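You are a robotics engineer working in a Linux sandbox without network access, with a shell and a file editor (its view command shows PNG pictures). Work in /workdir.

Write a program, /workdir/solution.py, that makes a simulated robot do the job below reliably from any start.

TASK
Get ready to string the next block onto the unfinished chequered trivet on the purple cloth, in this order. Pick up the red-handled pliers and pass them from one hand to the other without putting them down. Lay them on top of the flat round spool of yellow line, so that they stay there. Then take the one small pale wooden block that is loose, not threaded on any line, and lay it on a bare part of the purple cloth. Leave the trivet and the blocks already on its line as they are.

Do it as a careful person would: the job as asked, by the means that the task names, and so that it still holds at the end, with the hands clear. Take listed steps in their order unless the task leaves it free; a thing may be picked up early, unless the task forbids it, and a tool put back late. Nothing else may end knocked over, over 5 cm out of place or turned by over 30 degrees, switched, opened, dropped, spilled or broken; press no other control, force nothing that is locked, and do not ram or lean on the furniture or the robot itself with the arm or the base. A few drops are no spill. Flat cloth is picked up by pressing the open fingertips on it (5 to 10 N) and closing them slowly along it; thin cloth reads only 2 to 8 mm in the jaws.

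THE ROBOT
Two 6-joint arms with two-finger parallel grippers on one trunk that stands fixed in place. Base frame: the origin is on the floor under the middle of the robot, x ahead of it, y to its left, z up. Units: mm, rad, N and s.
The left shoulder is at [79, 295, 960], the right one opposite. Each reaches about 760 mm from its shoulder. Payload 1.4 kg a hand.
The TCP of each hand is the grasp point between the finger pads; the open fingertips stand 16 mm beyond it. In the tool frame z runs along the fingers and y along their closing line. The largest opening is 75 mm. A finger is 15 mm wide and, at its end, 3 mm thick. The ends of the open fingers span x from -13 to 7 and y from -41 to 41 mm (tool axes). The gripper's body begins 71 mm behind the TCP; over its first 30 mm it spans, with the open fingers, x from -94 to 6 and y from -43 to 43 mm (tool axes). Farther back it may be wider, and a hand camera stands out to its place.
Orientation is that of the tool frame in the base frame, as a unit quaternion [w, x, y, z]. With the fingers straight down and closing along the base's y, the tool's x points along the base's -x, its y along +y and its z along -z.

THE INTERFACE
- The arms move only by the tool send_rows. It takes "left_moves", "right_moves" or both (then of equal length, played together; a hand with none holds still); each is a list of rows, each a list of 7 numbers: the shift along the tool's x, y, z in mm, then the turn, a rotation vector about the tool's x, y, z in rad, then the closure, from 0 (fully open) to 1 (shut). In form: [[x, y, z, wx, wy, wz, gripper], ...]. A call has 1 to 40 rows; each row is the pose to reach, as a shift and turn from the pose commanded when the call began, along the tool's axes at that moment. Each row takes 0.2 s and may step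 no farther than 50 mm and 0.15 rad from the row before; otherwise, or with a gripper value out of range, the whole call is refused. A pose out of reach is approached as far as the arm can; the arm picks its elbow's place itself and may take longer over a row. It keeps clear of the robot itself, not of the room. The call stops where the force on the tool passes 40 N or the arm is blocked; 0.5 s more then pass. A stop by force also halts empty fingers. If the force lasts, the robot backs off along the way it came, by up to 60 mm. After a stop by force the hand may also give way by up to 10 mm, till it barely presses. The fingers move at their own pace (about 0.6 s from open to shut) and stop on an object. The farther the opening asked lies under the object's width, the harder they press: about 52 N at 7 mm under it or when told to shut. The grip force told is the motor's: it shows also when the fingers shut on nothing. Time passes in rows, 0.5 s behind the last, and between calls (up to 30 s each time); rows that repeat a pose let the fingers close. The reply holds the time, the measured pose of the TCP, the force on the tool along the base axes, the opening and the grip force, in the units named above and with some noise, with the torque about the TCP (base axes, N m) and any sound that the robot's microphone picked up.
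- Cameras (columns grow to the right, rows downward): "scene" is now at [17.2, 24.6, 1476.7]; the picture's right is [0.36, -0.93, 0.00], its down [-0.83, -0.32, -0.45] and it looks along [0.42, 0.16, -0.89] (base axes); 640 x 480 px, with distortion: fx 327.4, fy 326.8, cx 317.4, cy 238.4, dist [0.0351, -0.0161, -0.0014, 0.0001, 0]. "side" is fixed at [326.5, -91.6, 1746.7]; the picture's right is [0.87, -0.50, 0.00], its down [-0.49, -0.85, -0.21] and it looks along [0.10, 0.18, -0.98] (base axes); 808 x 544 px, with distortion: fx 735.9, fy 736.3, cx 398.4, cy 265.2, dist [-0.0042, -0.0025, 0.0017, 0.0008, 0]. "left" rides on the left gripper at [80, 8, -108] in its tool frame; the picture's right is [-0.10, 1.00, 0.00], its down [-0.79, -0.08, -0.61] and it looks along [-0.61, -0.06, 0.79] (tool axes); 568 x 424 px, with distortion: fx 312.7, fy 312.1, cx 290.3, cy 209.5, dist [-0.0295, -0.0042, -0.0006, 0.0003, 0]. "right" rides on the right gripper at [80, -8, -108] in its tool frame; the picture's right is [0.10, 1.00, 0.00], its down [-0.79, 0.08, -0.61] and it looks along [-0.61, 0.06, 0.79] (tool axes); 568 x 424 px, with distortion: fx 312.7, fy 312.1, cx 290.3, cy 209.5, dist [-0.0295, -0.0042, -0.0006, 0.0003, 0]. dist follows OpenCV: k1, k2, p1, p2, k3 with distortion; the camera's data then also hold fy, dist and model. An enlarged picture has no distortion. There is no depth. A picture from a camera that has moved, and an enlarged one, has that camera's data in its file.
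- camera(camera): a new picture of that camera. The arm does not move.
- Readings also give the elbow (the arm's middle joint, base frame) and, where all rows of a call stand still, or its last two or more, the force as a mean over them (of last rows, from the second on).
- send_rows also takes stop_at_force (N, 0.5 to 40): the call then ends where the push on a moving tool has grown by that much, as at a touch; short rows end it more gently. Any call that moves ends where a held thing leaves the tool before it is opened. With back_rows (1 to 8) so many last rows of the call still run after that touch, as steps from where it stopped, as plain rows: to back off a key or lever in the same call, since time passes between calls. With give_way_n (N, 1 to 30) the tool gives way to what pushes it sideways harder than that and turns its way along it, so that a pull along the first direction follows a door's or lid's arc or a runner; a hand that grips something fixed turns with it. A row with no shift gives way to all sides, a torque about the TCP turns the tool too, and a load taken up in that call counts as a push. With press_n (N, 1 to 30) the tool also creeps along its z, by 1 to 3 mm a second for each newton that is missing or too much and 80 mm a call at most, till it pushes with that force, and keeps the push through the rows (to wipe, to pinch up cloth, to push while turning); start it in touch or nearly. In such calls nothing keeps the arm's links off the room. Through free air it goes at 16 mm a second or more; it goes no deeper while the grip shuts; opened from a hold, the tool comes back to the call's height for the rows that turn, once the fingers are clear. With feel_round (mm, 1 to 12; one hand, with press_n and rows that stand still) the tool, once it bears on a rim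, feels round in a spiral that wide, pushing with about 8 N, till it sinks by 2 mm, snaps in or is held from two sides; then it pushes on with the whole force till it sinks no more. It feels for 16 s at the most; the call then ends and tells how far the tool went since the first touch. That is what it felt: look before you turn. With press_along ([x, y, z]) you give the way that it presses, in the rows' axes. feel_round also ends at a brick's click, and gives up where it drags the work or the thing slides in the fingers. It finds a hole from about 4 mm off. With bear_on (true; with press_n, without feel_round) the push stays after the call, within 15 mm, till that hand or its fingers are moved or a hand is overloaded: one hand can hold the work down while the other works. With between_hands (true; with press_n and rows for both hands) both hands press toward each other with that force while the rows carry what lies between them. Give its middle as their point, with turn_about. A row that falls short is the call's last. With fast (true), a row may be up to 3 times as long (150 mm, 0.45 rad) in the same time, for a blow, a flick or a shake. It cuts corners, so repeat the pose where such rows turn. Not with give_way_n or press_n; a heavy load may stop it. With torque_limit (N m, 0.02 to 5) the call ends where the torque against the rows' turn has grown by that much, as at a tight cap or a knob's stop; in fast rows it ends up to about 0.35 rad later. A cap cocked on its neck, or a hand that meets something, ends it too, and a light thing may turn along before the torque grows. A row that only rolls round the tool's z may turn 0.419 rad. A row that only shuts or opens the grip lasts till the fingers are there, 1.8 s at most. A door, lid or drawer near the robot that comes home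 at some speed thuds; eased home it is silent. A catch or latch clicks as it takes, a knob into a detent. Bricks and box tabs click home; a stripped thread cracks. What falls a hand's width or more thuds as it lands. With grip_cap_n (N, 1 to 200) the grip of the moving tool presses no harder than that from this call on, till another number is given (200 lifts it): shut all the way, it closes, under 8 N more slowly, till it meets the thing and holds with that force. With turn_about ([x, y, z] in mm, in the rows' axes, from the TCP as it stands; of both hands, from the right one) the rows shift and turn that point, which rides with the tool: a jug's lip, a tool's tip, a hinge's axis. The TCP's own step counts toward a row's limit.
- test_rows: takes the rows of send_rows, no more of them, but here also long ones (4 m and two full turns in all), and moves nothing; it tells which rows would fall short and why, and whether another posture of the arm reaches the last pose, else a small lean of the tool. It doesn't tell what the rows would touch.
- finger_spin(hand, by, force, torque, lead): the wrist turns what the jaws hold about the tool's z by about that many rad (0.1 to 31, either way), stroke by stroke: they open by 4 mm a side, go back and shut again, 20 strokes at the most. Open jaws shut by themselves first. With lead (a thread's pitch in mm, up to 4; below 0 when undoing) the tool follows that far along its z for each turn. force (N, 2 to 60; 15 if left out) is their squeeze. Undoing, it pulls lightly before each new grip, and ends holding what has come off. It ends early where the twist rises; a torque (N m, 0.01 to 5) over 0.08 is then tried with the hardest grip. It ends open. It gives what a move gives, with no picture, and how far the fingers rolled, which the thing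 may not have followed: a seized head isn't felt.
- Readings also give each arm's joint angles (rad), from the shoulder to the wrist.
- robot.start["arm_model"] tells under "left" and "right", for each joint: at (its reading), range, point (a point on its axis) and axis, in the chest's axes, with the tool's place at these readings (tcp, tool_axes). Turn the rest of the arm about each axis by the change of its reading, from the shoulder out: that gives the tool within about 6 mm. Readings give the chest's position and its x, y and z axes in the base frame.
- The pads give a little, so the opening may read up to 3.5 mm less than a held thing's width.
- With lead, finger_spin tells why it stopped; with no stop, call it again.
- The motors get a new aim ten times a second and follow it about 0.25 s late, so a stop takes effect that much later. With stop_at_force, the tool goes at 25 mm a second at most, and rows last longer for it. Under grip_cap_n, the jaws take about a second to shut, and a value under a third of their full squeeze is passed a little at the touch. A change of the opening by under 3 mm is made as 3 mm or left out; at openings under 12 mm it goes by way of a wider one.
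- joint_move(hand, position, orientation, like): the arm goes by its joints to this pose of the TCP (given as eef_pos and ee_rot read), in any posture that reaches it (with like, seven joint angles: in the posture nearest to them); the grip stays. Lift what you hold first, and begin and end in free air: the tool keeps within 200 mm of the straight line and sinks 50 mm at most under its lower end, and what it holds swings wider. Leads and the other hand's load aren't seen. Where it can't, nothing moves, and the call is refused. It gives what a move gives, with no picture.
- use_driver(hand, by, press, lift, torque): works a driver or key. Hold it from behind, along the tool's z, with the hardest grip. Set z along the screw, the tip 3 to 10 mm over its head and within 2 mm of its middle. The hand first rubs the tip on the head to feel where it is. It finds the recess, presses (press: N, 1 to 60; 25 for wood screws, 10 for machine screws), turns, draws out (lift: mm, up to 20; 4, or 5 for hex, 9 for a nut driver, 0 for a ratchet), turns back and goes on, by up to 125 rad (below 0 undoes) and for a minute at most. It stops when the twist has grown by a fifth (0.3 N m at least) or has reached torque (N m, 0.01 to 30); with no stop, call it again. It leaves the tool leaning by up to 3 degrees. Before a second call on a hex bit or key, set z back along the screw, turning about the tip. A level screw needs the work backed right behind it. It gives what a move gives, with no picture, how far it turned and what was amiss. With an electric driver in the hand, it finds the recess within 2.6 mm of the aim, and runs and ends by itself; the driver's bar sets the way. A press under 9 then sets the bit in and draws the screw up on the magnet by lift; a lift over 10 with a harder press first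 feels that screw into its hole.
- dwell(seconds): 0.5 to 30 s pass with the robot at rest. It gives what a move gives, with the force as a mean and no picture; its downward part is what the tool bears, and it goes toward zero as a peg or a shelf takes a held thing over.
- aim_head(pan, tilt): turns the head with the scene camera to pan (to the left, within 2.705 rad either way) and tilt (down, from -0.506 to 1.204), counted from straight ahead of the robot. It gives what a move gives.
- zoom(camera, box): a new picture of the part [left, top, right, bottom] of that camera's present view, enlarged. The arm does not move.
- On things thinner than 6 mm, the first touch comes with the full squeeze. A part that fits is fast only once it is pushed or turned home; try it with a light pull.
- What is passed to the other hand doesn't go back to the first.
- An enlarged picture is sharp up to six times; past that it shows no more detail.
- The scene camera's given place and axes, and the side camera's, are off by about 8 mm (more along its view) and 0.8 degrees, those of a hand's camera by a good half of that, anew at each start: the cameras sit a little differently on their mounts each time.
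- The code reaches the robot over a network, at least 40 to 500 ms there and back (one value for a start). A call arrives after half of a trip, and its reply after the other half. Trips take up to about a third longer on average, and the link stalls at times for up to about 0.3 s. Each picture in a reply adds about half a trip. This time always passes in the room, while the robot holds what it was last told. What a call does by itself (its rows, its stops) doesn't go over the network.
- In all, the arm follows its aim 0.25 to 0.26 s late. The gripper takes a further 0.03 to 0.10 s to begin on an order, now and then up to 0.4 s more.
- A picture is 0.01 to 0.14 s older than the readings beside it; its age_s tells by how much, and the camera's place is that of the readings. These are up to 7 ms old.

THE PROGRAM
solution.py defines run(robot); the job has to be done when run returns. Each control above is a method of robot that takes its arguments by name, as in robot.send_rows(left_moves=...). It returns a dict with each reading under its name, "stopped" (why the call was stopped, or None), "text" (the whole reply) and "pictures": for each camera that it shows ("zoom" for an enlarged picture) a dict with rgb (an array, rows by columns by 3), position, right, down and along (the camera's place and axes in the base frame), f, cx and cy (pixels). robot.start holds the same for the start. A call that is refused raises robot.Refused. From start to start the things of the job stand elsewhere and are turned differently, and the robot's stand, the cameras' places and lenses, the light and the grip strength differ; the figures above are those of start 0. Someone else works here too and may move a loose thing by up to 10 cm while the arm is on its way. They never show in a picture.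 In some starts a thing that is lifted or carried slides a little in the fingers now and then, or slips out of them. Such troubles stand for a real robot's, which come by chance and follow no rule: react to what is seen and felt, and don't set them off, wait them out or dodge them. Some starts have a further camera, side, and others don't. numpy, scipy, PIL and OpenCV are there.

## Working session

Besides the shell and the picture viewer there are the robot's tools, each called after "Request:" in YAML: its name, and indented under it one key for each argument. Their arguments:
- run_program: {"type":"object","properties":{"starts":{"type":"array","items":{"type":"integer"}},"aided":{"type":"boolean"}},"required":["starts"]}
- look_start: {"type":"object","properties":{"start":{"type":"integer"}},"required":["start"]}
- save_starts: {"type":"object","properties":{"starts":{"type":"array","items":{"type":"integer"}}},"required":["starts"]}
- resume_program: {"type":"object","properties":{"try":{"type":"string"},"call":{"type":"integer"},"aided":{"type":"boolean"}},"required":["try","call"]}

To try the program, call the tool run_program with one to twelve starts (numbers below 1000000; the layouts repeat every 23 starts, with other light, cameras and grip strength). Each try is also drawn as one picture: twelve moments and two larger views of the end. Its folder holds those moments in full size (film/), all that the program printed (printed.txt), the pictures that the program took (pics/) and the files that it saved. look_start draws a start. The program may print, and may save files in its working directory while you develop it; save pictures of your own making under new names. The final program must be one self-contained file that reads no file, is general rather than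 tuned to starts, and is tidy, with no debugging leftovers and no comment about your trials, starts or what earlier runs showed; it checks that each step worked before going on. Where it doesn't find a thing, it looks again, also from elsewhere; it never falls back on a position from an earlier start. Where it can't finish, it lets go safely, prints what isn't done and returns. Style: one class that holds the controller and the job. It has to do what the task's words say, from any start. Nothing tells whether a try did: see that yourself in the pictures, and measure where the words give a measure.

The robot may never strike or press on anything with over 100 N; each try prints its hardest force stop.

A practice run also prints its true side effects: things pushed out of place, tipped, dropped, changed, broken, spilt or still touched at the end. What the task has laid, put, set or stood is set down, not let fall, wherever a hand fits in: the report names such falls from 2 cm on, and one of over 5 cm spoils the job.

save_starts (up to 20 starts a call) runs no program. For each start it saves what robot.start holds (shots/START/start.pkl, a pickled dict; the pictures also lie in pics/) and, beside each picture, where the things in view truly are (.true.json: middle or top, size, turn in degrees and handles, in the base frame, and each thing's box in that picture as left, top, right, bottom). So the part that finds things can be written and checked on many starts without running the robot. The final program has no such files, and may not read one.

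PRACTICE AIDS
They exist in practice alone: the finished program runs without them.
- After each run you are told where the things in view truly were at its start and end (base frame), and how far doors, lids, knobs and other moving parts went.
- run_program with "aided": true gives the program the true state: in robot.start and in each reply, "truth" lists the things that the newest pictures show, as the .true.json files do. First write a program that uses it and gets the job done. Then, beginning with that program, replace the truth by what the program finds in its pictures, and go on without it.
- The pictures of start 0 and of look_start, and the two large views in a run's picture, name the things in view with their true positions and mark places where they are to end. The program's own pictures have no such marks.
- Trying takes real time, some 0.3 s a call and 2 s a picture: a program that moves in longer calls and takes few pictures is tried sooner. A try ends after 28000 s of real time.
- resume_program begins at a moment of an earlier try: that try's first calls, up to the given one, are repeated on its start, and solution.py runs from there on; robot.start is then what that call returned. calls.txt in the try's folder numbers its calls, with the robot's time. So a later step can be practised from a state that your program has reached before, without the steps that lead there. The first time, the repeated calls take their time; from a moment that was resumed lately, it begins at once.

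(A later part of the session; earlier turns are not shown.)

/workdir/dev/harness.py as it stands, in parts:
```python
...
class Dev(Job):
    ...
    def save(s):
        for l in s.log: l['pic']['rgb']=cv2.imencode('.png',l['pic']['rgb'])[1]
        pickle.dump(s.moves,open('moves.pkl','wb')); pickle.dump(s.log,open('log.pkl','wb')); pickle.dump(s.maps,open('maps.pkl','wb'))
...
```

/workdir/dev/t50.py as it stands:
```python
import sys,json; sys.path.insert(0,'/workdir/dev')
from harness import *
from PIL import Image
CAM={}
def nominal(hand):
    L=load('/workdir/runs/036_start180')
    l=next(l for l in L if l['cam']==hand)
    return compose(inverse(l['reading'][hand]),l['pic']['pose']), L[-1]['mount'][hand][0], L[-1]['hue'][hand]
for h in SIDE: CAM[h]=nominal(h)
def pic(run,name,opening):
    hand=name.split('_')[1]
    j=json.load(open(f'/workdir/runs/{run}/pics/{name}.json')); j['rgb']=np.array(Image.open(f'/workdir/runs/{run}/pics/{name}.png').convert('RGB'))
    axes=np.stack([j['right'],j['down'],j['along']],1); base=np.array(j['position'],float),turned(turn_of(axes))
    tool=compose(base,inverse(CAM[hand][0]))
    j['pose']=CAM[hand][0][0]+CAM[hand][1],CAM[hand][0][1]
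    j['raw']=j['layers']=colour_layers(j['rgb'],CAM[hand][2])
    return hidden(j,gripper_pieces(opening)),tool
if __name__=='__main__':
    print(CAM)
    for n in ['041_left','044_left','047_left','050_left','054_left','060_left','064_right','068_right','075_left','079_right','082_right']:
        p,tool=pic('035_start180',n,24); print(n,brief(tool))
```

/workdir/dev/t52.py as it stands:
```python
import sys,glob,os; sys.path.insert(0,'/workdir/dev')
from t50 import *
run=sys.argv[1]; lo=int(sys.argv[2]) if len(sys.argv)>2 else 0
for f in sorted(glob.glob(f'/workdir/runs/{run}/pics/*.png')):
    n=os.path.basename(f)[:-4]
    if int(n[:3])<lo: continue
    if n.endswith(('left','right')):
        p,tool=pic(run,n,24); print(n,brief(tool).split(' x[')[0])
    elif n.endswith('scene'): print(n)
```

View /workdir/dev/ends_045.png

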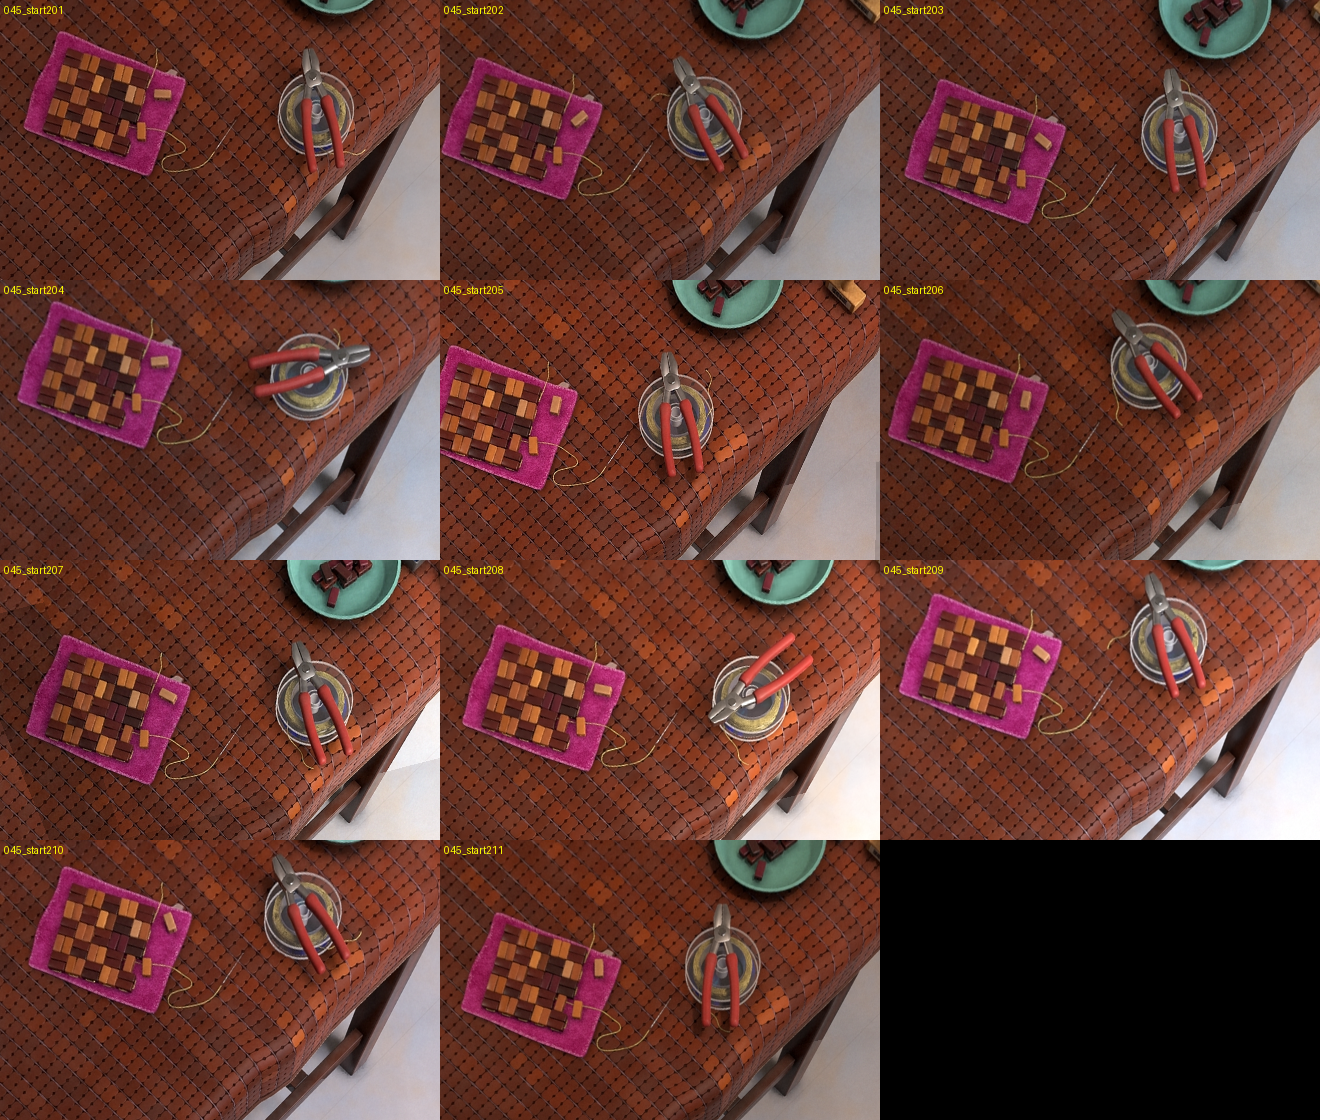

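```bash
cd /workdir && for s in 203 204 206 210 211; do echo "== $s"; python3 dev/t52.py 045_start$s 9 | awk '/right/{n++} n<6' | sed -E 's/ +/ /g; s/_left/L/; s/_right/R/' | tr '\n' ';'; echo; done; for s in 194 195; do echo "== $s"; python3 dev/t52.py 040_start$s 9 | awk '/right/{n++} n<1' | sed -E 's/ +/ /g; s/_left/L/; s/_right/R/' | tr '\n' ';'; echo; done
python3 - <<'E'
from PIL import Image, ImageDraw
import glob, os
runs=sorted(glob.glob('/workdir/runs/040_start*')+glob.glob('/workdir/runs/045_start*'))
W,H=213,159
im=Image.new('RGB',(W*6,H*8))
for i,r in enumerate(runs):
    fs=[f for f in sorted(glob.glob(r+'/pics/*_right.png')) if int(os.path.basename(f)[:3])>9]
    k=4 if r.endswith('204') else 3
    for j,f in enumerate(fs[k:k+2]):
        p=Image.open(f).convert('RGB').resize((W,H)); ImageDraw.Draw(p).text((3,3),r[-3:]+' '+os.path.basename(f)[:3],fill=(255,255,0))
        im.paste(p,(((2*i+j)%6)*W,((2*i+j)//6)*H))
im.save('/workdir/dev/handovers.png')
E
```

```text
== 203
017L [246.7 377.8 846.6] z(-177,15);021L [337.1 383.8 842.4] z(160,5);024L [330.9 382.6 814.7] z(168,5);027L [332.2 382.4 824.3] z(168,5);034L [329.3 428.3 844.2] z(109,7);036L [328.8 438. 821. ] z(105,8);039L [328.7 440.3 798.9] z(105,8);041L [325.2 440.5 778.9] z(108,8);045L [328.5 440.1 837.9] z(109,9);051L [542.3 78. 891.3] z(-70,94);055R [470.3 -41.8 897. ] z(81,85);058R [489.1 -9.5 878.7] z(83,89);060R [489.6 19.1 879.7] z(84,89);063R [488.1 46.3 878.3] z(84,88);068R [493. -24.3 872.4] z(84,87);
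== 204
018L [295.7 398.5 844.4] z(-83,1);023L [279.9 384.5 842.8] z(-152,17);027L [276.1 381.6 820.8] z(-156,18);030L [271.2 380.6 799.1] z(-158,17);033L [275. 383.4 780.8] z(-156,17);041_scene;049L [284.6 397.9 851.4] z(-160,10);052L [276.4 375.6 820.3] z(-154,17);054L [272.1 376.6 798.2] z(-155,17);057L [271. 376.2 781.1] z(-155,18);064_scene;072L [278.6 372.6 849.6] z(-154,17);074L [274.6 371.9 820.6] z(-154,17);077L [273.9 371.5 798.8] z(-154,17);079L [272. 371.4 781.1] z(-154,17);083L [278.9 372.3 840.4] z(-150,18);089L [442.6 52.8 900.9] z(-70,86);093R [508.2 -43.7 888.3] z(82,78);096R [481.1 -11.3 900.3] z(81,82);098R [479.8 20.7 902.3] z(81,82);101R [482. 47.3 897.2] z(82,83);105R [481.1 -24.5 890.2] z(82,82);
== 206
017L [258.8 409.1 847.4] z(159,15);021_scene;028L [226. 451.5 926.9] z(-142,10);034L [120.5 490.7 840. ] z(-11,44);037L [133.3 498.9 850.7] z(7,15);040L [141.3 498.6 821.5] z(-3,14);042L [144.8 497.3 801.2] z(-1,14);045L [144.6 497.5 790.4] z(-0,14);051L [212.1 506.9 870.7] z(4,14);055L [154.8 561. 848.9] z(76,3);059_scene;066L [165. 537.2 935.9] z(-134,9);070L [147.2 494.9 854.1] z(-96,29);072L [142. 489.7 820.9] z(-90,29);075L [140.3 483. 797.2] z(-89,29);077L [140.7 478.5 778.1] z(-89,30);081L [143.6 488.5 800.4] z(-87,29);087L [412.6 106.9 882.2] z(-84,85);091R [380.8 13.7 893.8] z(26,66);093R [412.5 41.4 881.3] z(45,71);096R [425.6 61.5 876.5] z(45,72);098R [436.4 86. 870.6] z(45,71);103R [399. 25.3 877. ] z(45,68);
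== 210
017L [242. 443.6 845.5] z(122,7);019L [241.2 461.9 819.3] z(117,9);022L [238.7 464.4 795.1] z(119,9);024L [237.6 465.1 776.4] z(117,8);028L [242.5 462. 867.2] z(116,9);036_scene;045L [348.4 402.5 847.6] z(107,9);047L [352.8 401.9 815.6] z(100,9);050L [351.4 404.6 794.8] z(98,10);052L [349.9 407.3 775.5] z(95,9);056L [349.3 404.8 835.9] z(96,9);061L [542.5 11.2 888.2] z(-75,96);065R [463.8 -96.6 900.3] z(75,84);068R [463.4 -60.1 890.6] z(77,89);070R [462.1 -31. 890.5] z(78,89);073R [461.2 -6.4 888. ] z(77,90);078R [458.1 -75.6 887.3] z(77,89);
== 211
017L [276.2 289.4 847.4] z(-152,15);019L [255.4 270.3 813.9] z(-155,17);022L [255.8 270.8 794.3] z(-156,17);025L [255.6 270.5 778.4] z(-154,17);029L [263.1 269.8 837.2] z(-150,18);037_scene;046L [351.6 202.4 845.2] z(178,10);048L [353. 202.9 814.2] z(177,9);051L [354.7 203.5 791.2] z(180,8);053L [354.6 203.5 776.6] z(-175,8);057L [358.4 204.5 846. ] z(-175,9);063L [581.6 69.8 885.9] z(-76,92);067R [493. -38.3 898.4] z(72,85);070R [497.2 -5.6 904.7] z(74,89);072R [495.8 22.6 905.6] z(75,89);075R [496.1 48.5 908.7] z(74,90);080R [492.7 -21.1 903.6] z(74,90);
== 194
017L [258.9 407.7 847.3] z(-114,7);019L [255.5 400. 817.7] z(-113,7);022L [256.5 397.4 795.2] z(-113,7);025L [255.6 397.8 775.9] z(-110,7);032_scene;041L [256. 391.8 847.5] z(-111,7);043L [254.6 388.6 817.8] z(-114,7);046L [253.1 388.5 795.7] z(-112,7);048L [253.3 388.5 776.2] z(-110,7);053L [256.1 393.1 865.8] z(-109,7);060L [471.1 49.4 888.7] z(-74,89);
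== 195
019L [265.8 408.8 845. ] z(-75,8);022L [267.3 409.2 815.9] z(-60,9);025L [269.6 408.8 795.1] z(-57,9);028L [270. 406.5 777.3] z(-58,9);038_scene;048L [271.2 410.7 845.6] z(-57,10);051L [273.9 409.2 818.9] z(-57,10);054L [274.5 409. 796. ] z(-57,9);056L [274.2 407.5 777.3] z(-56,9);060L [275.6 411.2 837.1] z(-55,9);067L [551.8 68. 874.2] z(-75,90);
```

View /workdir/dev/handovers.png

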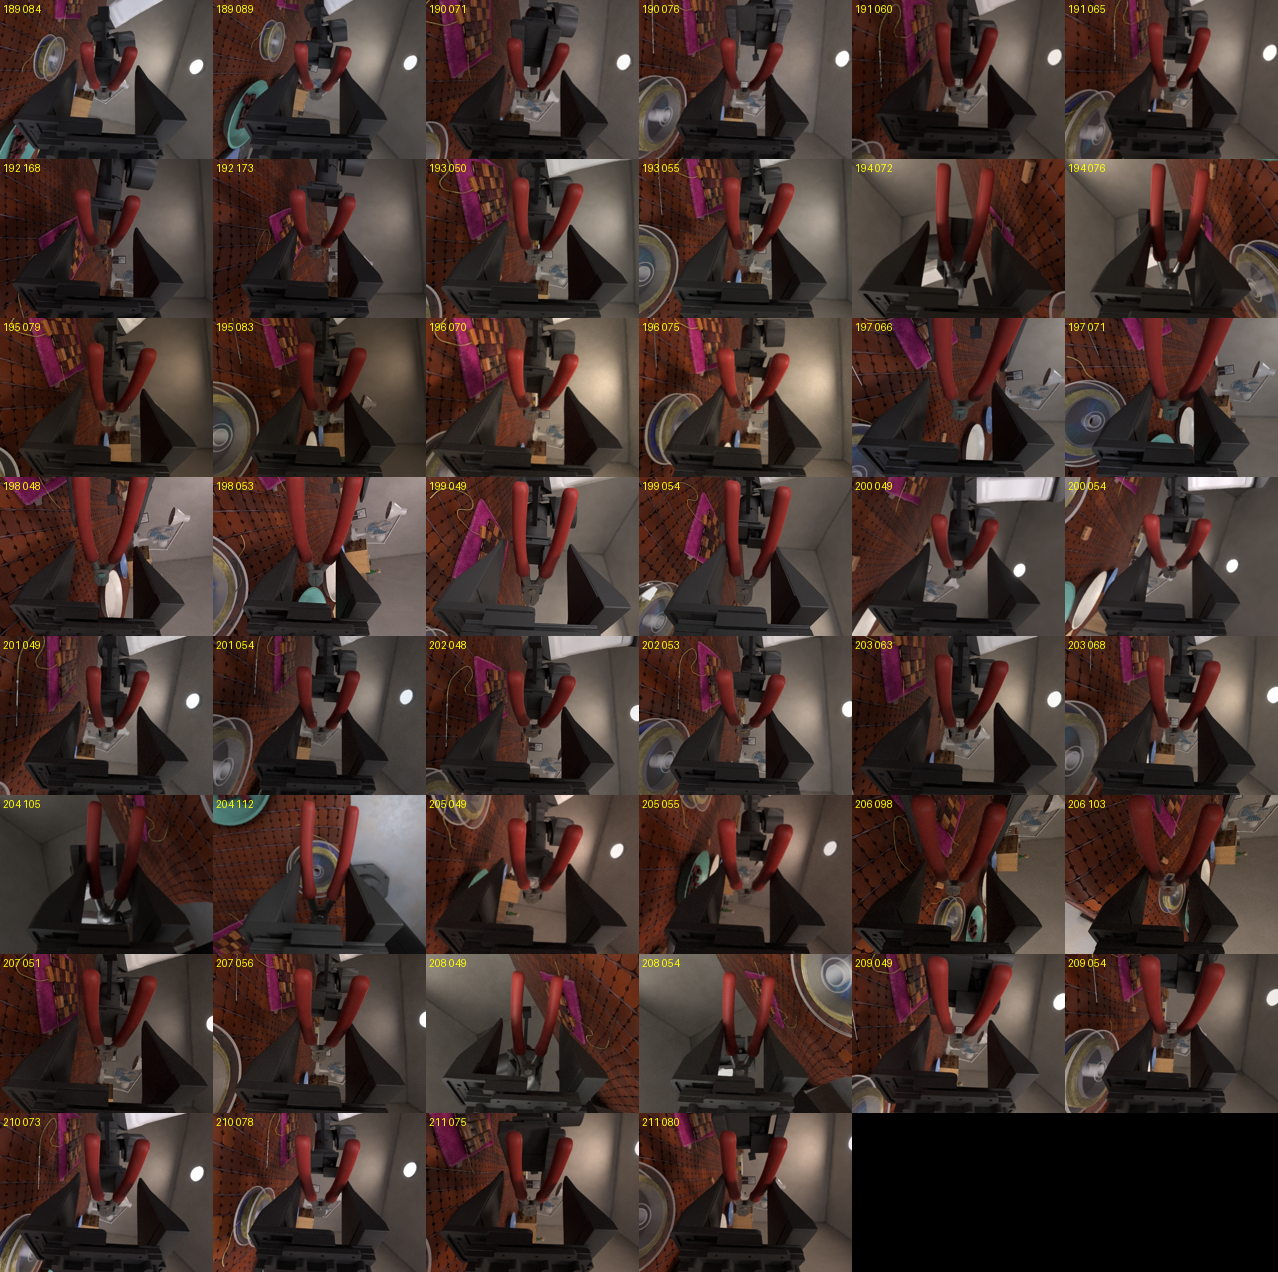

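```bash
cd /workdir && for r in 040_start194 040_start195 040_start197 045_start204 045_start206 045_start210 045_start211; do echo "== $r"; sed -n 11,62p runs/$r/calls.txt | awk '{c=substr($4,1,1); if ($4=="send_rows") c="M"; printf "%s%s(%d) ", $1,c,$2} END {print ""}'; done
```

```text
== 040_start194
11M(37) 12M(42) 13c(43) 14M(46) 15c(47) 16M(51) 17c(51) 18M(56) 19c(56) 20M(60) 21M(64) 22M(69) 23a(70) 24c(71) 25z(71) 26z(72) 27z(73) 28z(73) 29M(85) 30M(91) 31c(91) 32M(95) 33c(95) 34M(100) 35c(100) 36M(105) 37c(106) 38M(110) 39M(115) 40c(116) 41M(124) 42M(140) 43M(148) 44c(149) 45M(163) 46M(170) 47c(171) 48M(179) 49c(180) 50M(188) 51c(188) 52M(196) 53c(197) 54M(199) 55M(201) 56M(205) 57c(206) 58M(214) 59M(220) 60M(228) 61M(233) 62c(234) 
== 040_start195
11M(36) 12M(44) 13M(50) 14c(50) 15M(55) 16c(55) 17M(60) 18c(61) 19M(67) 20c(67) 21M(71) 22M(74) 23M(78) 24M(85) 25M(91) 26a(92) 27c(93) 28z(93) 29z(93) 30z(94) 31z(94) 32M(111) 33M(118) 34M(123) 35c(123) 36M(127) 37c(128) 38M(135) 39c(135) 40M(142) 41c(142) 42M(148) 43M(152) 44c(152) 45M(154) 46M(167) 47M(173) 48M(179) 49c(179) 50M(191) 51M(196) 52c(196) 53M(206) 54c(206) 55M(214) 56c(214) 57M(223) 58c(223) 59M(228) 60M(229) 61M(233) 62c(234) 
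== 040_start197
11M(33) 12c(33) 13M(37) 14c(37) 15M(40) 16c(40) 17M(45) 18c(45) 19M(48) 20M(50) 21M(52) 22M(59) 23a(60) 24c(60) 25z(60) 26z(60) 27z(60) 28z(60) 29M(73) 30M(79) 31c(79) 32M(83) 33c(83) 34M(86) 35c(87) 36M(91) 37c(91) 38M(93) 39M(96) 40c(96) 41M(97) 42M(109) 43M(116) 44c(116) 45M(131) 46c(131) 47M(135) 48c(135) 49M(139) 50c(139) 51M(142) 52c(142) 53M(144) 54M(145) 55M(149) 56c(149) 57M(157) 58M(163) 59M(169) 60M(178) 61c(178) 62M(186) 
== 045_start204
11M(50) 12M(56) 13M(61) 14c(61) 15M(83) 16M(88) 17c(88) 18M(94) 19c(95) 20M(101) 21c(101) 22M(107) 23c(107) 24M(112) 25M(115) 26M(118) 27M(123) 28a(125) 29c(125) 30z(126) 31z(127) 32z(127) 33z(128) 34M(141) 35M(146) 36c(147) 37M(151) 38c(151) 39M(157) 40c(158) 41M(164) 42c(164) 43M(168) 44M(171) 45M(174) 46M(179) 47a(181) 48c(181) 49z(182) 50z(182) 51z(183) 52z(184) 53M(196) 54M(201) 55c(202) 56M(205) 57c(206) 58M(214) 59c(214) 60M(222) 61c(222) 62M(229) 
== 045_start206
11M(47) 12M(56) 13c(56) 14M(70) 15a(71) 16c(71) 17z(71) 18z(72) 19z(72) 20z(72) 21M(90) 22c(90) 23M(96) 24M(102) 25M(106) 26c(106) 27M(114) 28c(114) 29M(127) 30c(127) 31M(133) 32c(133) 33M(139) 34c(139) 35M(144) 36M(152) 37M(153) 38M(157) 39c(157) 40M(166) 41M(174) 42c(174) 43M(196) 44a(197) 45c(197) 46z(197) 47z(197) 48z(197) 49z(198) 50M(217) 51c(217) 52M(225) 53M(229) 54c(229) 55M(235) 56c(235) 57M(242) 58c(242) 59M(248) 60c(248) 61M(253) 62M(255) 
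== 045_start210
11M(39) 12M(46) 13c(46) 14M(50) 15c(50) 16M(54) 17c(54) 18M(59) 19c(59) 20M(61) 21M(66) 22c(66) 23M(68) 24M(77) 25M(83) 26a(84) 27c(84) 28z(85) 29z(85) 30z(85) 31z(85) 32M(97) 33M(104) 34c(104) 35M(108) 36c(108) 37M(111) 38c(111) 39M(115) 40c(115) 41M(118) 42M(121) 43c(121) 44M(123) 45M(134) 46M(141) 47c(141) 48M(150) 49M(155) 50c(155) 51M(160) 52c(160) 53M(166) 54c(166) 55M(172) 56c(172) 57M(177) 58M(178) 59M(182) 60c(182) 61M(193) 62M(200) 
== 045_start211
11M(43) 12M(50) 13c(51) 14M(55) 15c(55) 16M(58) 17c(59) 18M(67) 19c(67) 20M(74) 21M(77) 22c(77) 23M(84) 24M(94) 25M(102) 26a(103) 27c(103) 28z(104) 29z(104) 30z(104) 31z(104) 32M(126) 33M(133) 34c(134) 35M(139) 36c(139) 37M(144) 38c(144) 39M(150) 40c(150) 41M(154) 42M(158) 43c(158) 44M(165) 45M(177) 46M(184) 47c(184) 48M(195) 49M(200) 50c(200) 51M(210) 52c(210) 53M(219) 54c(219) 55M(228) 56c(228) 57M(235) 58M(236) 59M(240) 60c(240) 61M(248) 62M(254) 
```

```bash
cd /workdir && cat > solution.py <<'E'
def run(robot):
    r = robot.start
    print(r["left_eef_pos"], r["left_opening"], r["left_grip_force"], r["stopped"])
E
```

```text
(no output)
```

Request:
resume_program:
  try: "045_start210"
  call: 24

```text
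start 210: the program ran to its end; ended at 77 s after 0 calls; force stops 0; side effects: none; picture: runs/046_start210/film.png
truly, at the start (base frame, mm): pliers middle [270.0, 418.0, 768.0], turned 121.0 degrees; line spool middle [583.0, -72.0, 771.0], turned 70.0 degrees; pale wooden block middle [700.0, 93.0, 764.0], turned -146.0 degrees; microfibre cloth middle [562.0, 216.0, 761.0], its own corners [[527.0, 336.0, 762.0], [452.0, 153.0, 762.0], [598.0, 93.0, 762.0], [672.0, 282.0, 762.0]], 100% lying open; threading needle middle [518.0, 34.0, 761.0], turned -35.0 degrees; spool line middle [549.0, -123.0, 764.0]; block pair middle [497.0, 191.0, 767.0], turned to -0.1 degrees (shut 0.0, open 16.0); working line middle [495.0, 116.0, 762.0]; block pair middle [505.0, 216.0, 767.0], turned to -0.1 degrees (shut 0.0, open 16.0); outer strung block middle [516.0, 160.0, 766.0], turned -3.0 degrees; inner strung block middle [523.0, 186.0, 766.0], turned -17.0 degrees; block pair middle [512.0, 241.0, 767.0], turned to -1.5 degrees (shut 0.0, open 16.0); block pair middle [530.0, 208.0, 766.0], turned to -0.1 degrees (shut 0.0, open 16.0); block pair middle [520.0, 265.0, 767.0], turned to 0.0 degrees (shut 0.0, open 16.0); block pair middle [547.0, 176.0, 766.0], turned to -0.1 degrees (shut 0.0, open 16.0); block pair middle [537.0, 233.0, 766.0], turned to -0.8 degrees (shut 0.0, open 16.0)
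truly, at the end (base frame, mm): pliers middle [364.0, 354.0, 768.0], turned 101.0 degrees; line spool middle [583.0, -72.0, 771.0], turned 70.0 degrees; pale wooden block middle [700.0, 93.0, 764.0], turned -146.0 degrees; microfibre cloth middle [562.0, 216.0, 761.0], its own corners [[527.0, 336.0, 762.0], [452.0, 153.0, 762.0], [598.0, 93.0, 762.0], [672.0, 282.0, 762.0]], 100% lying open; block pair middle [527.0, 290.0, 767.0], turned to 0.1 degrees (shut 0.0, open 16.0); block pair middle [520.0, 265.0, 767.0], turned to 0.0 degrees (shut 0.0, open 16.0); block pair middle [512.0, 241.0, 767.0], turned to -1.5 degrees (shut 0.0, open 16.0); block pair middle [505.0, 216.0, 767.0], turned to -0.1 degrees (shut 0.0, open 16.0); block pair middle [552.0, 283.0, 766.0], turned to 0.1 degrees (shut 0.0, open 16.0); block pair middle [544.0, 258.0, 766.0], turned to 0.0 degrees (shut 0.0, open 16.0); block pair middle [497.0, 191.0, 767.0], turned to -0.1 degrees (shut 0.0, open 16.0); block pair middle [537.0, 233.0, 766.0], turned to -0.8 degrees (shut 0.0, open 16.0); block pair middle [530.0, 208.0, 766.0], turned to -0.1 degrees (shut 0.0, open 16.0); block pair middle [577.0, 275.0, 766.0], turned to 0.1 degrees (shut 0.0, open 16.0); inner strung block middle [523.0, 186.0, 766.0], turned -17.0 degrees; block pair middle [569.0, 250.0, 766.0], turned to 0.0 degrees (shut 0.0, open 16.0)
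truly, parts that move: block pair turns from 0 (shut) to 16 (open) degrees: -0.1 at the start, -0.1 to -0.1 on the way, -0.1 at the end; block pair turns from 0 (shut) to 16 (open) degrees: -0.1 at the start, -0.1 to -0.1 on the way, -0.1 at the end; block pair turns from 0 (shut) to 16 (open) degrees: -1.5 at the start, -1.5 to -1.5 on the way, -1.5 at the end; block pair turns from 0 (shut) to 16 (open) degrees: -0.1 at the start, -0.1 to -0.1 on the way, -0.1 at the end; block pair turns from 0 (shut) to 16 (open) degrees: 0 at the start, 0 to 0 on the way, 0 at the end; block pair turns from 0 (shut) to 16 (open) degrees: -0.1 at the start, -0.1 to -0.1 on the way, -0.1 at the end; block pair turns from 0 (shut) to 16 (open) degrees: -0.8 at the start, -0.8 to -0.8 on the way, -0.8 at the end; block pair turns from 0 (shut) to 16 (open) degrees: -0.1 at the start, -0.1 to -0.1 on the way, -0.1 at the end
[331.8, 375.3, 841.2] 0.0 40.1 stopped in row 13 (left hand): the held thing left the tool; the commanded pose is now the measured one
```

Request:
resume_program:
  try: "045_start211"
  call: 24

```text
start 211: the program ran to its end; ended at 95 s after 0 calls; force stops 0; side effects: none; picture: runs/047_start211/film.png
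truly, at the start (base frame, mm): pliers middle [292.0, 303.0, 768.0], turned -150.0 degrees; line spool middle [507.0, -61.0, 771.0], turned -3.0 degrees; pale wooden block middle [683.0, 146.0, 764.0], turned 11.0 degrees; microfibre cloth middle [491.0, 216.0, 761.0], its own corners [[456.0, 336.0, 762.0], [381.0, 153.0, 762.0], [527.0, 93.0, 762.0], [601.0, 282.0, 762.0]], 100% lying open; spool line middle [449.0, -44.0, 764.0]; working line middle [424.0, 116.0, 762.0]; block pair middle [427.0, 191.0, 767.0], turned to -0.1 degrees (shut 0.0, open 16.0); block pair middle [434.0, 216.0, 767.0], turned to -0.1 degrees (shut 0.0, open 16.0); outer strung block middle [446.0, 160.0, 766.0], turned -3.0 degrees; inner strung block middle [452.0, 186.0, 766.0], turned -17.0 degrees; block pair middle [442.0, 241.0, 767.0], turned to -1.5 degrees (shut 0.0, open 16.0); block pair middle [459.0, 208.0, 766.0], turned to -0.1 degrees (shut 0.0, open 16.0); block pair middle [449.0, 265.0, 767.0], turned to 0.0 degrees (shut 0.0, open 16.0); block pair middle [466.0, 233.0, 766.0], turned to -0.8 degrees (shut 0.0, open 16.0); block pair middle [476.0, 176.0, 766.0], turned to -0.1 degrees (shut 0.0, open 16.0); block pair middle [484.0, 201.0, 766.0], turned to -0.1 degrees (shut 0.0, open 16.0)
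truly, at the end (base frame, mm): pliers middle [395.0, 215.0, 773.0], turned -177.0 degrees; line spool middle [507.0, -61.0, 771.0], turned -3.0 degrees; pale wooden block middle [683.0, 146.0, 764.0], turned 11.0 degrees; microfibre cloth middle [491.0, 216.0, 761.0], its own corners [[456.0, 336.0, 762.0], [381.0, 153.0, 762.0], [527.0, 93.0, 762.0], [601.0, 282.0, 762.0]], 100% lying open; block pair middle [434.0, 189.0, 766.0], turned to 0.6 degrees (shut 0.0, open 16.0); block pair middle [441.0, 214.0, 766.0], turned to -0.6 degrees (shut 0.0, open 16.0); outer strung block middle [450.0, 159.0, 766.0], turned -9.0 degrees; block pair middle [449.0, 238.0, 766.0], turned to 0.8 degrees (shut 0.0, open 16.0); inner strung block middle [459.0, 184.0, 766.0], turned -18.0 degrees; block pair middle [466.0, 206.0, 766.0], turned to -0.6 degrees (shut 0.0, open 16.0); working line middle [425.0, 116.0, 762.0]; block pair middle [474.0, 231.0, 766.0], turned to -0.1 degrees (shut 0.0, open 16.0); block pair middle [457.0, 263.0, 767.0], turned to 0.6 degrees (shut 0.0, open 16.0); block pair middle [483.0, 174.0, 766.0], turned to 0.6 degrees (shut 0.0, open 16.0); block pair middle [491.0, 198.0, 766.0], turned to -0.6 degrees (shut 0.0, open 16.0); block pair middle [481.0, 255.0, 767.0], turned to 0.6 degrees (shut 0.0, open 16.0)
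truly, parts that move: block pair turns from 0 (shut) to 16 (open) degrees: -0.1 at the start, -0.1 to -0.1 on the way, -0.1 at the end; block pair turns from 0 (shut) to 16 (open) degrees: -0.1 at the start, -0.1 to -0.1 on the way, -0.1 at the end; block pair turns from 0 (shut) to 16 (open) degrees: -1.5 at the start, -1.5 to -1.5 on the way, -1.5 at the end; block pair turns from 0 (shut) to 16 (open) degrees: -0.1 at the start, -0.1 to -0.1 on the way, -0.1 at the end; block pair turns from 0 (shut) to 16 (open) degrees: 0 at the start, 0 to 0 on the way, 0 at the end; block pair turns from 0 (shut) to 16 (open) degrees: -0.8 at the start, -0.8 to -0.8 on the way, -0.8 at the end; block pair turns from 0 (shut) to 16 (open) degrees: -0.1 at the start, -0.1 to -0.1 on the way, -0.1 at the end; block pair turns from 0 (shut) to 16 (open) degrees: -0.1 at the start, -0.1 to -0.1 on the way, -0.1 at the end
[370.1, 195.1, 840.4] 0.0 39.3 stopped in row 18 (left hand): the held thing left the tool; the commanded pose is now the measured one
```

Request:
resume_program:
  try: "045_start204"
  call: 44

```text
start 204: the program ran to its end; ended at 172 s after 0 calls; force stops 0; side effects: none; picture: runs/048_start204/film.png
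truly, at the start (base frame, mm): pliers middle [333.0, 372.0, 768.0], turned 155.0 degrees; line spool middle [552.0, -94.0, 771.0], turned 142.0 degrees; pale wooden block middle [714.0, 142.0, 764.0], turned -103.0 degrees; microfibre cloth middle [562.0, 216.0, 761.0], its own corners [[527.0, 336.0, 762.0], [452.0, 153.0, 762.0], [598.0, 93.0, 762.0], [672.0, 282.0, 762.0]], 100% lying open; threading needle middle [518.0, 34.0, 761.0], turned -35.0 degrees; block pair middle [497.0, 191.0, 767.0], turned to -0.1 degrees (shut 0.0, open 16.0); block pair middle [505.0, 216.0, 767.0], turned to -0.1 degrees (shut 0.0, open 16.0); block pair middle [512.0, 241.0, 767.0], turned to -1.5 degrees (shut 0.0, open 16.0); block pair middle [520.0, 265.0, 767.0], turned to 0.0 degrees (shut 0.0, open 16.0); outer strung block middle [516.0, 160.0, 766.0], turned -3.0 degrees; inner strung block middle [523.0, 186.0, 766.0], turned -17.0 degrees; working line middle [495.0, 116.0, 762.0]; block pair middle [530.0, 208.0, 766.0], turned to -0.1 degrees (shut 0.0, open 16.0); block pair middle [537.0, 233.0, 766.0], turned to -0.8 degrees (shut 0.0, open 16.0); block pair middle [527.0, 290.0, 767.0], turned to 0.1 degrees (shut 0.0, open 16.0); spool line middle [590.0, -142.0, 764.0]
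truly, at the end (base frame, mm): pliers middle [307.0, 405.0, 768.0], turned -147.0 degrees; line spool middle [552.0, -94.0, 771.0], turned 142.0 degrees; pale wooden block middle [714.0, 142.0, 764.0], turned -103.0 degrees; microfibre cloth middle [562.0, 216.0, 761.0], its own corners [[527.0, 336.0, 762.0], [452.0, 153.0, 762.0], [598.0, 93.0, 762.0], [672.0, 282.0, 762.0]], 100% lying open; block pair middle [527.0, 290.0, 767.0], turned to 0.1 degrees (shut 0.0, open 16.0); block pair middle [520.0, 265.0, 767.0], turned to 0.0 degrees (shut 0.0, open 16.0); block pair middle [512.0, 241.0, 767.0], turned to -1.5 degrees (shut 0.0, open 16.0); block pair middle [505.0, 216.0, 767.0], turned to -0.1 degrees (shut 0.0, open 16.0); block pair middle [497.0, 191.0, 767.0], turned to -0.1 degrees (shut 0.0, open 16.0); block pair middle [552.0, 283.0, 766.0], turned to 0.1 degrees (shut 0.0, open 16.0); block pair middle [544.0, 258.0, 766.0], turned to 0.0 degrees (shut 0.0, open 16.0); block pair middle [537.0, 233.0, 766.0], turned to -0.8 degrees (shut 0.0, open 16.0); block pair middle [530.0, 208.0, 766.0], turned to -0.1 degrees (shut 0.0, open 16.0); inner strung block middle [523.0, 186.0, 766.0], turned -17.0 degrees; block pair middle [577.0, 275.0, 766.0], turned to 0.1 degrees (shut 0.0, open 16.0); block pair middle [569.0, 250.0, 766.0], turned to 0.0 degrees (shut 0.0, open 16.0)
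truly, parts that move: block pair turns from 0 (shut) to 16 (open) degrees: -0.1 at the start, -0.1 to -0.1 on the way, -0.1 at the end; block pair turns from 0 (shut) to 16 (open) degrees: -0.1 at the start, -0.1 to -0.1 on the way, -0.1 at the end; block pair turns from 0 (shut) to 16 (open) degrees: -1.5 at the start, -1.5 to -1.5 on the way, -1.5 at the end; block pair turns from 0 (shut) to 16 (open) degrees: 0 at the start, 0 to 0 on the way, 0 at the end; block pair turns from 0 (shut) to 16 (open) degrees: -0.1 at the start, -0.1 to -0.1 on the way, -0.1 at the end; block pair turns from 0 (shut) to 16 (open) degrees: -0.8 at the start, -0.8 to -0.8 on the way, -0.8 at the end; block pair turns from 0 (shut) to 16 (open) degrees: 0.1 at the start, 0.1 to 0.1 on the way, 0.1 at the end; block pair turns from 0 (shut) to 16 (open) degrees: -0.1 at the start, -0.1 to -0.1 on the way, -0.1 at the end
[273.4, 372.2, 810.2] 0.0 41.2 stopped in row 7 (left hand): the held thing left the tool; the commanded pose is now the measured one
```

Request:
resume_program:
  try: "040_start194"
  call: 21

```text
start 194: the program ran to its end; ended at 65 s after 0 calls; force stops 0; side effects: none; picture: runs/049_start194/film.png
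truly, at the start (base frame, mm): pliers middle [271.0, 441.0, 768.0], turned -113.0 degrees; line spool middle [451.0, -52.0, 771.0], turned 62.0 degrees; pale wooden block middle [600.0, 71.0, 764.0], turned 149.0 degrees; microfibre cloth middle [456.0, 251.0, 761.0], its own corners [[421.0, 372.0, 762.0], [345.0, 188.0, 762.0], [491.0, 129.0, 762.0], [566.0, 317.0, 762.0]], 100% lying open; block pair middle [391.0, 227.0, 767.0], turned to -0.1 degrees (shut 0.0, open 16.0); outer strung block middle [410.0, 196.0, 766.0], turned -3.0 degrees; working line middle [389.0, 152.0, 762.0]; inner strung block middle [417.0, 221.0, 766.0], turned -17.0 degrees; block pair middle [399.0, 251.0, 767.0], turned to -0.1 degrees (shut 0.0, open 16.0); block pair middle [423.0, 244.0, 766.0], turned to -0.1 degrees (shut 0.0, open 16.0); block pair middle [441.0, 212.0, 766.0], turned to -0.1 degrees (shut 0.0, open 16.0); block pair middle [406.0, 276.0, 767.0], turned to -1.5 degrees (shut 0.0, open 16.0); block pair middle [448.0, 236.0, 766.0], turned to -0.1 degrees (shut 0.0, open 16.0); block pair middle [431.0, 268.0, 766.0], turned to -0.8 degrees (shut 0.0, open 16.0); block pair middle [465.0, 204.0, 766.0], turned to -0.1 degrees (shut 0.0, open 16.0); unfinished trivet middle [456.0, 261.0, 766.0], turned -107.0 degrees
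truly, at the end (base frame, mm): pliers middle [268.0, 431.0, 768.0], turned -112.0 degrees; line spool middle [451.0, -52.0, 771.0], turned 62.0 degrees; pale wooden block middle [600.0, 71.0, 764.0], turned 149.0 degrees; microfibre cloth middle [456.0, 251.0, 761.0], its own corners [[421.0, 372.0, 762.0], [345.0, 188.0, 762.0], [491.0, 129.0, 762.0], [566.0, 317.0, 762.0]], 100% lying open; block pair middle [421.0, 325.0, 767.0], turned to 0.1 degrees (shut 0.0, open 16.0); block pair middle [414.0, 301.0, 767.0], turned to 0.0 degrees (shut 0.0, open 16.0); block pair middle [406.0, 276.0, 767.0], turned to -1.5 degrees (shut 0.0, open 16.0); block pair middle [399.0, 251.0, 767.0], turned to -0.1 degrees (shut 0.0, open 16.0); block pair middle [446.0, 318.0, 766.0], turned to 0.1 degrees (shut 0.0, open 16.0); block pair middle [438.0, 293.0, 766.0], turned to 0.0 degrees (shut 0.0, open 16.0); block pair middle [431.0, 268.0, 766.0], turned to -0.8 degrees (shut 0.0, open 16.0); block pair middle [391.0, 227.0, 767.0], turned to -0.1 degrees (shut 0.0, open 16.0); block pair middle [423.0, 244.0, 766.0], turned to -0.1 degrees (shut 0.0, open 16.0); block pair middle [471.0, 310.0, 766.0], turned to 0.1 degrees (shut 0.0, open 16.0); block pair middle [463.0, 286.0, 766.0], turned to 0.0 degrees (shut 0.0, open 16.0); inner strung block middle [417.0, 221.0, 766.0], turned -17.0 degrees
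truly, parts that move: block pair turns from 0 (shut) to 16 (open) degrees: -0.1 at the start, -0.1 to -0.1 on the way, -0.1 at the end; block pair turns from 0 (shut) to 16 (open) degrees: -0.1 at the start, -0.1 to -0.1 on the way, -0.1 at the end; block pair turns from 0 (shut) to 16 (open) degrees: -0.1 at the start, -0.1 to -0.1 on the way, -0.1 at the end; block pair turns from 0 (shut) to 16 (open) degrees: -0.1 at the start, -0.1 to -0.1 on the way, -0.1 at the end; block pair turns from 0 (shut) to 16 (open) degrees: -1.5 at the start, -1.5 to -1.5 on the way, -1.5 at the end; block pair turns from 0 (shut) to 16 (open) degrees: -0.1 at the start, -0.1 to -0.1 on the way, -0.1 at the end; block pair turns from 0 (shut) to 16 (open) degrees: -0.8 at the start, -0.8 to -0.8 on the way, -0.8 at the end; block pair turns from 0 (shut) to 16 (open) degrees: -0.1 at the start, -0.1 to -0.1 on the way, -0.1 at the end
[259.3, 400.0, 836.2] 0.0 41.0 stopped in row 13 (left hand): the held thing left the tool; the commanded pose is now the measured one
```

```bash
cd /workdir && cp dev/job.py solution.py && cmp solution.py runs/045_start211/solution.py && echo restored; python3 - <<'E'
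from PIL import Image, ImageDraw
r='runs/045_start206/pics/'
names=['008_scene','017_left','021_scene','028_left','037_left','045_left','051_left','055_left','059_scene','066_left','077_left','081_left']
W,H=320,240
im=Image.new('RGB',(W*4,H*3))
for i,n in enumerate(names):
    p=Image.open(r+n+'.png').convert('RGB').resize((W,H)); ImageDraw.Draw(p).text((4,4),n,fill=(255,255,0))
    im.paste(p,((i%4)*W,(i//4)*H))
im.save('dev/view_206.png')
E
```

```text
restored
```

View /workdir/dev/view_206.png

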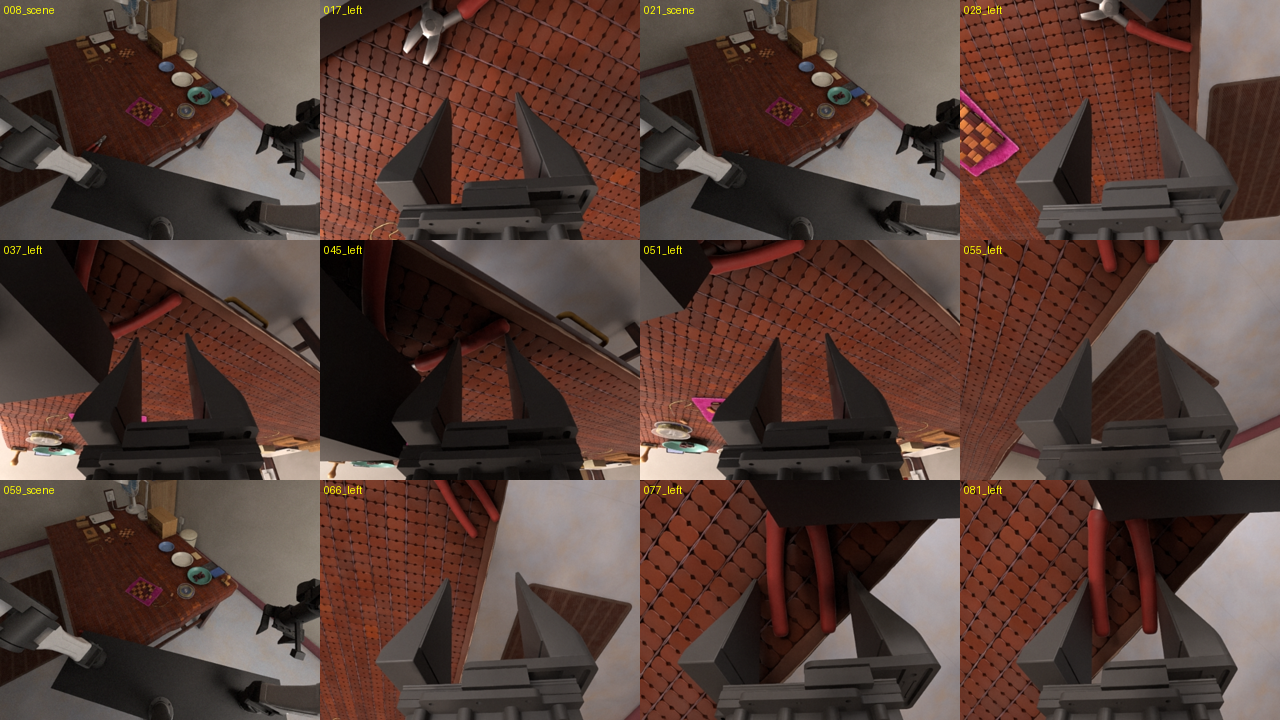

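```bash
cd /workdir && cat dev/harness.py | head -60; grep -n "def span_of" -A8 dev/job.py; grep -n "def minimise" -A16 dev/job.py; grep -n "def on_map" -A8 dev/job.py; grep -n "def distance_from" -A5 dev/job.py; ls shots | head -30 | tr '\n' ' '; nproc
```

```text
import sys,pickle,time; sys.path.insert(0,'/workdir/dev')
import job
from job import *
np.set_printoptions(suppress=True,linewidth=200,precision=2)
def brief(x):
    if isinstance(x,tuple) and len(x)==2 and isinstance(x[0],np.ndarray) and np.shape(x[1])==(3,3):
        R=x[1]
        if abs(R[2,2]-1)<1e-6: return '%s@%.0f'%(x[0].round(1),np.degrees(yaw_of(x)))
        return '%s z(%.0f,%.0f) x%s'%(x[0].round(1),np.degrees(np.arctan2(R[1,2],R[0,2])),np.degrees(np.arccos(np.clip(-R[2,2],-1,1))),R[:,0].round(2))
    if isinstance(x,(tuple,list)): return '('+', '.join(brief(y) for y in x)+')'
    if isinstance(x,np.ndarray): return str(x.round(1))
    if isinstance(x,float): return '%.1f'%x
    if callable(x): return getattr(x,'__name__','pulling')
    if isinstance(x,dict): return '.'
    return str(x)
NAMES={'pliers':'pliers','spool':'line spool','block':'pale wooden block'}
class Dev(Job):
    def __init__(s,robot):
        s.f=open('dbg.txt','w'); s.log=[]; s.T={t['name']:t for t in robot.start.get('truth') or []}; s.stack=[]; s.moves=[]; s.maps=[]
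        super().__init__(robot)
        for f in ('fit_outline','track_cloth'):
            if not hasattr(job,'_'+f): setattr(job,'_'+f,getattr(job,f))
        def fit(picture,outline,guess,spread,*a,**k):
            r=job._fit_outline(picture,outline,guess,spread,*a,**k); outline[0][0]=='dull' or s.log[-1]['fits'].append((picture['pose'],outline,r,guess)); return r
        job.fit_outline=fit
    def pr(s,*a): print('%6.1f'%s.state['time'],' '*len(s.stack),*a,file=s.f,flush=True)
    def send(s,hand,poses,**o):
        ok=super().send(hand,poses,**o)
        odd=[l for l in s.state['text'].split('\n') if not l.startswith(('left_','right_','time','chest','head','left joints','right joints'))]
        if odd or not ok: s.pr('ODD',ok,s.state['stopped'],odd,s.opening(hand),s.state[hand+'_eef_pos'])
        return ok
    def follow(s,hand,path,pace,learn=True):
        ok=super().follow(hand,path,pace,learn); s.moves.append(dict(hand=hand,path=path,cmd=s.command[hand],q=s.joints(hand),read=s.reading(hand),learn=learn and ok,load=s.held[hand] and s.held[hand][0])); (p,R),_=forward(hand,path[-1]); p1,R1=s.reading(hand)
        s.pr('move',hand[0],s.pose(hand)[0].round(),'err',(p1-p).round(1),np.degrees(turn_of(R1@R.T)).round(1),'trim',s.trim[hand][:3].round(),'op',s.opening(hand),'' if learn else 'nolearn'); return ok
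    def grip(s,hand,*a,**k):
        r=super().grip(hand,*a,**k); s.pr('grip',hand[0],brief(a),s.opening(hand),s.state[hand+'_grip_force']); return r
    def picture(s,camera,box=None):
        reply=s.robot.camera(camera=camera) if box is None else s.robot.zoom(camera=camera,box=box)
        class R:
            camera=zoom=staticmethod(lambda **k:reply)
        rb,s.robot=s.robot,R
        try: p=super().picture(camera,box)
        finally: s.robot=rb
        for t in reply.get('truth') or []: s.T[t['name']]=t
        s.log.append(dict(cam=camera,tag='/'.join(s.stack),pic=dict(p),time=s.state['time'],truth={t['name']:t for t in reply.get('truth') or []},T=dict(s.T),fits=[],held=dict(s.held),places=dict(s.places),hue=dict(s.hue),mount={h:(np.median(s.mount[h] or [np.zeros(3)],0),len(s.mount[h])) for h in SIDE},
            reading={h:s.reading(h) for h in SIDE},joints={h:s.joints(h) for h in SIDE},opening={h:s.opening(h) for h in SIDE},offset={h:s.offset[h].copy() for h in SIDE},mat_yaw=s.mat_yaw))
        return p
    def fits(s): return ' '.join('%.2f/%.2f'%f[2][1:] for f in s.log[-1]['fits'])
    def look(s,hand):
        p=super().look(hand); o=s.offset[hand]; s.log[-1]['offset'][hand]=o.copy(); return p
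    def sight(s,hand,name):
        r=super().sight(hand,name); o=s.offset[hand]; t=s.log[-1]['truth'].get(NAMES.get(name))
        s.pr('sight #%d'%(len(s.log)-1),hand[0],name,brief(s.places[name]),s.fits(),'off',o[:3].round(),np.degrees(o[3:]).round(1),'true %s@%d'%(t['centre'],t['yaw']) if t else ''); return r
    def check_grip(s,hand,p):
        super().check_grip(hand,p)
        if s.held[hand] and s.held[hand][0]=='pliers': s.pr('held #%d'%(len(s.log)-1),hand[0],s.held[hand][1][0].round(1),'x',s.held[hand][1][1][:,0].round(2),'z',s.held[hand][1][1][:,2].round(2),s.fits())
    def survey(s):
        s.stack.append('survey'); super().survey(); s.stack.pop()
        s.pr('survey #%d'%(len(s.log)-5),{k:brief(v) for k,v in s.places.items()},'yaw %.1f'%np.degrees(s.mat_yaw),s.laid,s.fits())
        s.maps.append({k:np.packbits(getattr(s,k)) for k in('table','bare','trivet','clutter')}|dict(places=dict(s.places),at=len(s.log)-5))
598:def span_of(held):
599-    """Points that span what a hand holds, in the tool frame."""
600-    return placed(held[1], HULLS[held[0]]) if held else np.zeros((0, 3))
601-
602-
603-def pieces_of(held):
604-    """What a hand holds, as convex pieces in the tool frame."""
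605-    if held[0] != "pliers":
606-        return [span_of(held)]
244:def minimise(cost, start, spread, rounds=12, count=200):
245-    """Cross-entropy search.  cost takes an array of candidates; gives the best one and its cost."""
246-    random = np.random.default_rng(0)
247-    best = mean = np.asarray(start, float)
248-    covariance = np.diag(np.square(np.broadcast_to(spread, best.shape)) + 1e-12)
249-    for _ in range(rounds):
250-        steps = random.standard_normal((count, len(best))) @ np.linalg.cholesky(covariance).T
251-        candidates = np.vstack([best, mean + steps])
252-        costs = cost(candidates)
253-        elite = candidates[np.argsort(costs)[:count // 8]]
254-        covariance = 0.25 * covariance + 0.75 * (elite - mean).T @ (elite - mean) / len(elite)
255-        best, mean = elite[0], elite.mean(0)
256-    return best, costs.min()
257-
258-
259-def yaw_of(pose):
260-    return np.arctan2(pose[1][..., 1, 0], pose[1][..., 0, 0])
205:def on_map(layer, points):
206-    """A map layer's values under these points."""
207-    cell = cells(points)
208-    return layer[np.clip(cell[..., 1], 0, MAP_SHAPE[0] - 1), np.clip(cell[..., 0], 0, MAP_SHAPE[1] - 1)]
209-
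210-
211-def best_spot(layer):
212-    """The point of the table where a map layer is greatest."""
213-    return MAP_GRID[np.unravel_index(layer.argmax(), MAP_SHAPE)]
779:def distance_from(mask):
780-    """For each map cell, the distance to the mask in mm."""
781-    return cv2.distanceTransform((~mask).astype(np.uint8), cv2.DIST_L2, 5) * MAP_CELL
782-
783-
784-class Job:
0 1 10 11 12 13 14 15 16 17 18 19 2 20 21 22 23 24 25 26 27 28 29 3 30 31 32 33 34 35 2
```

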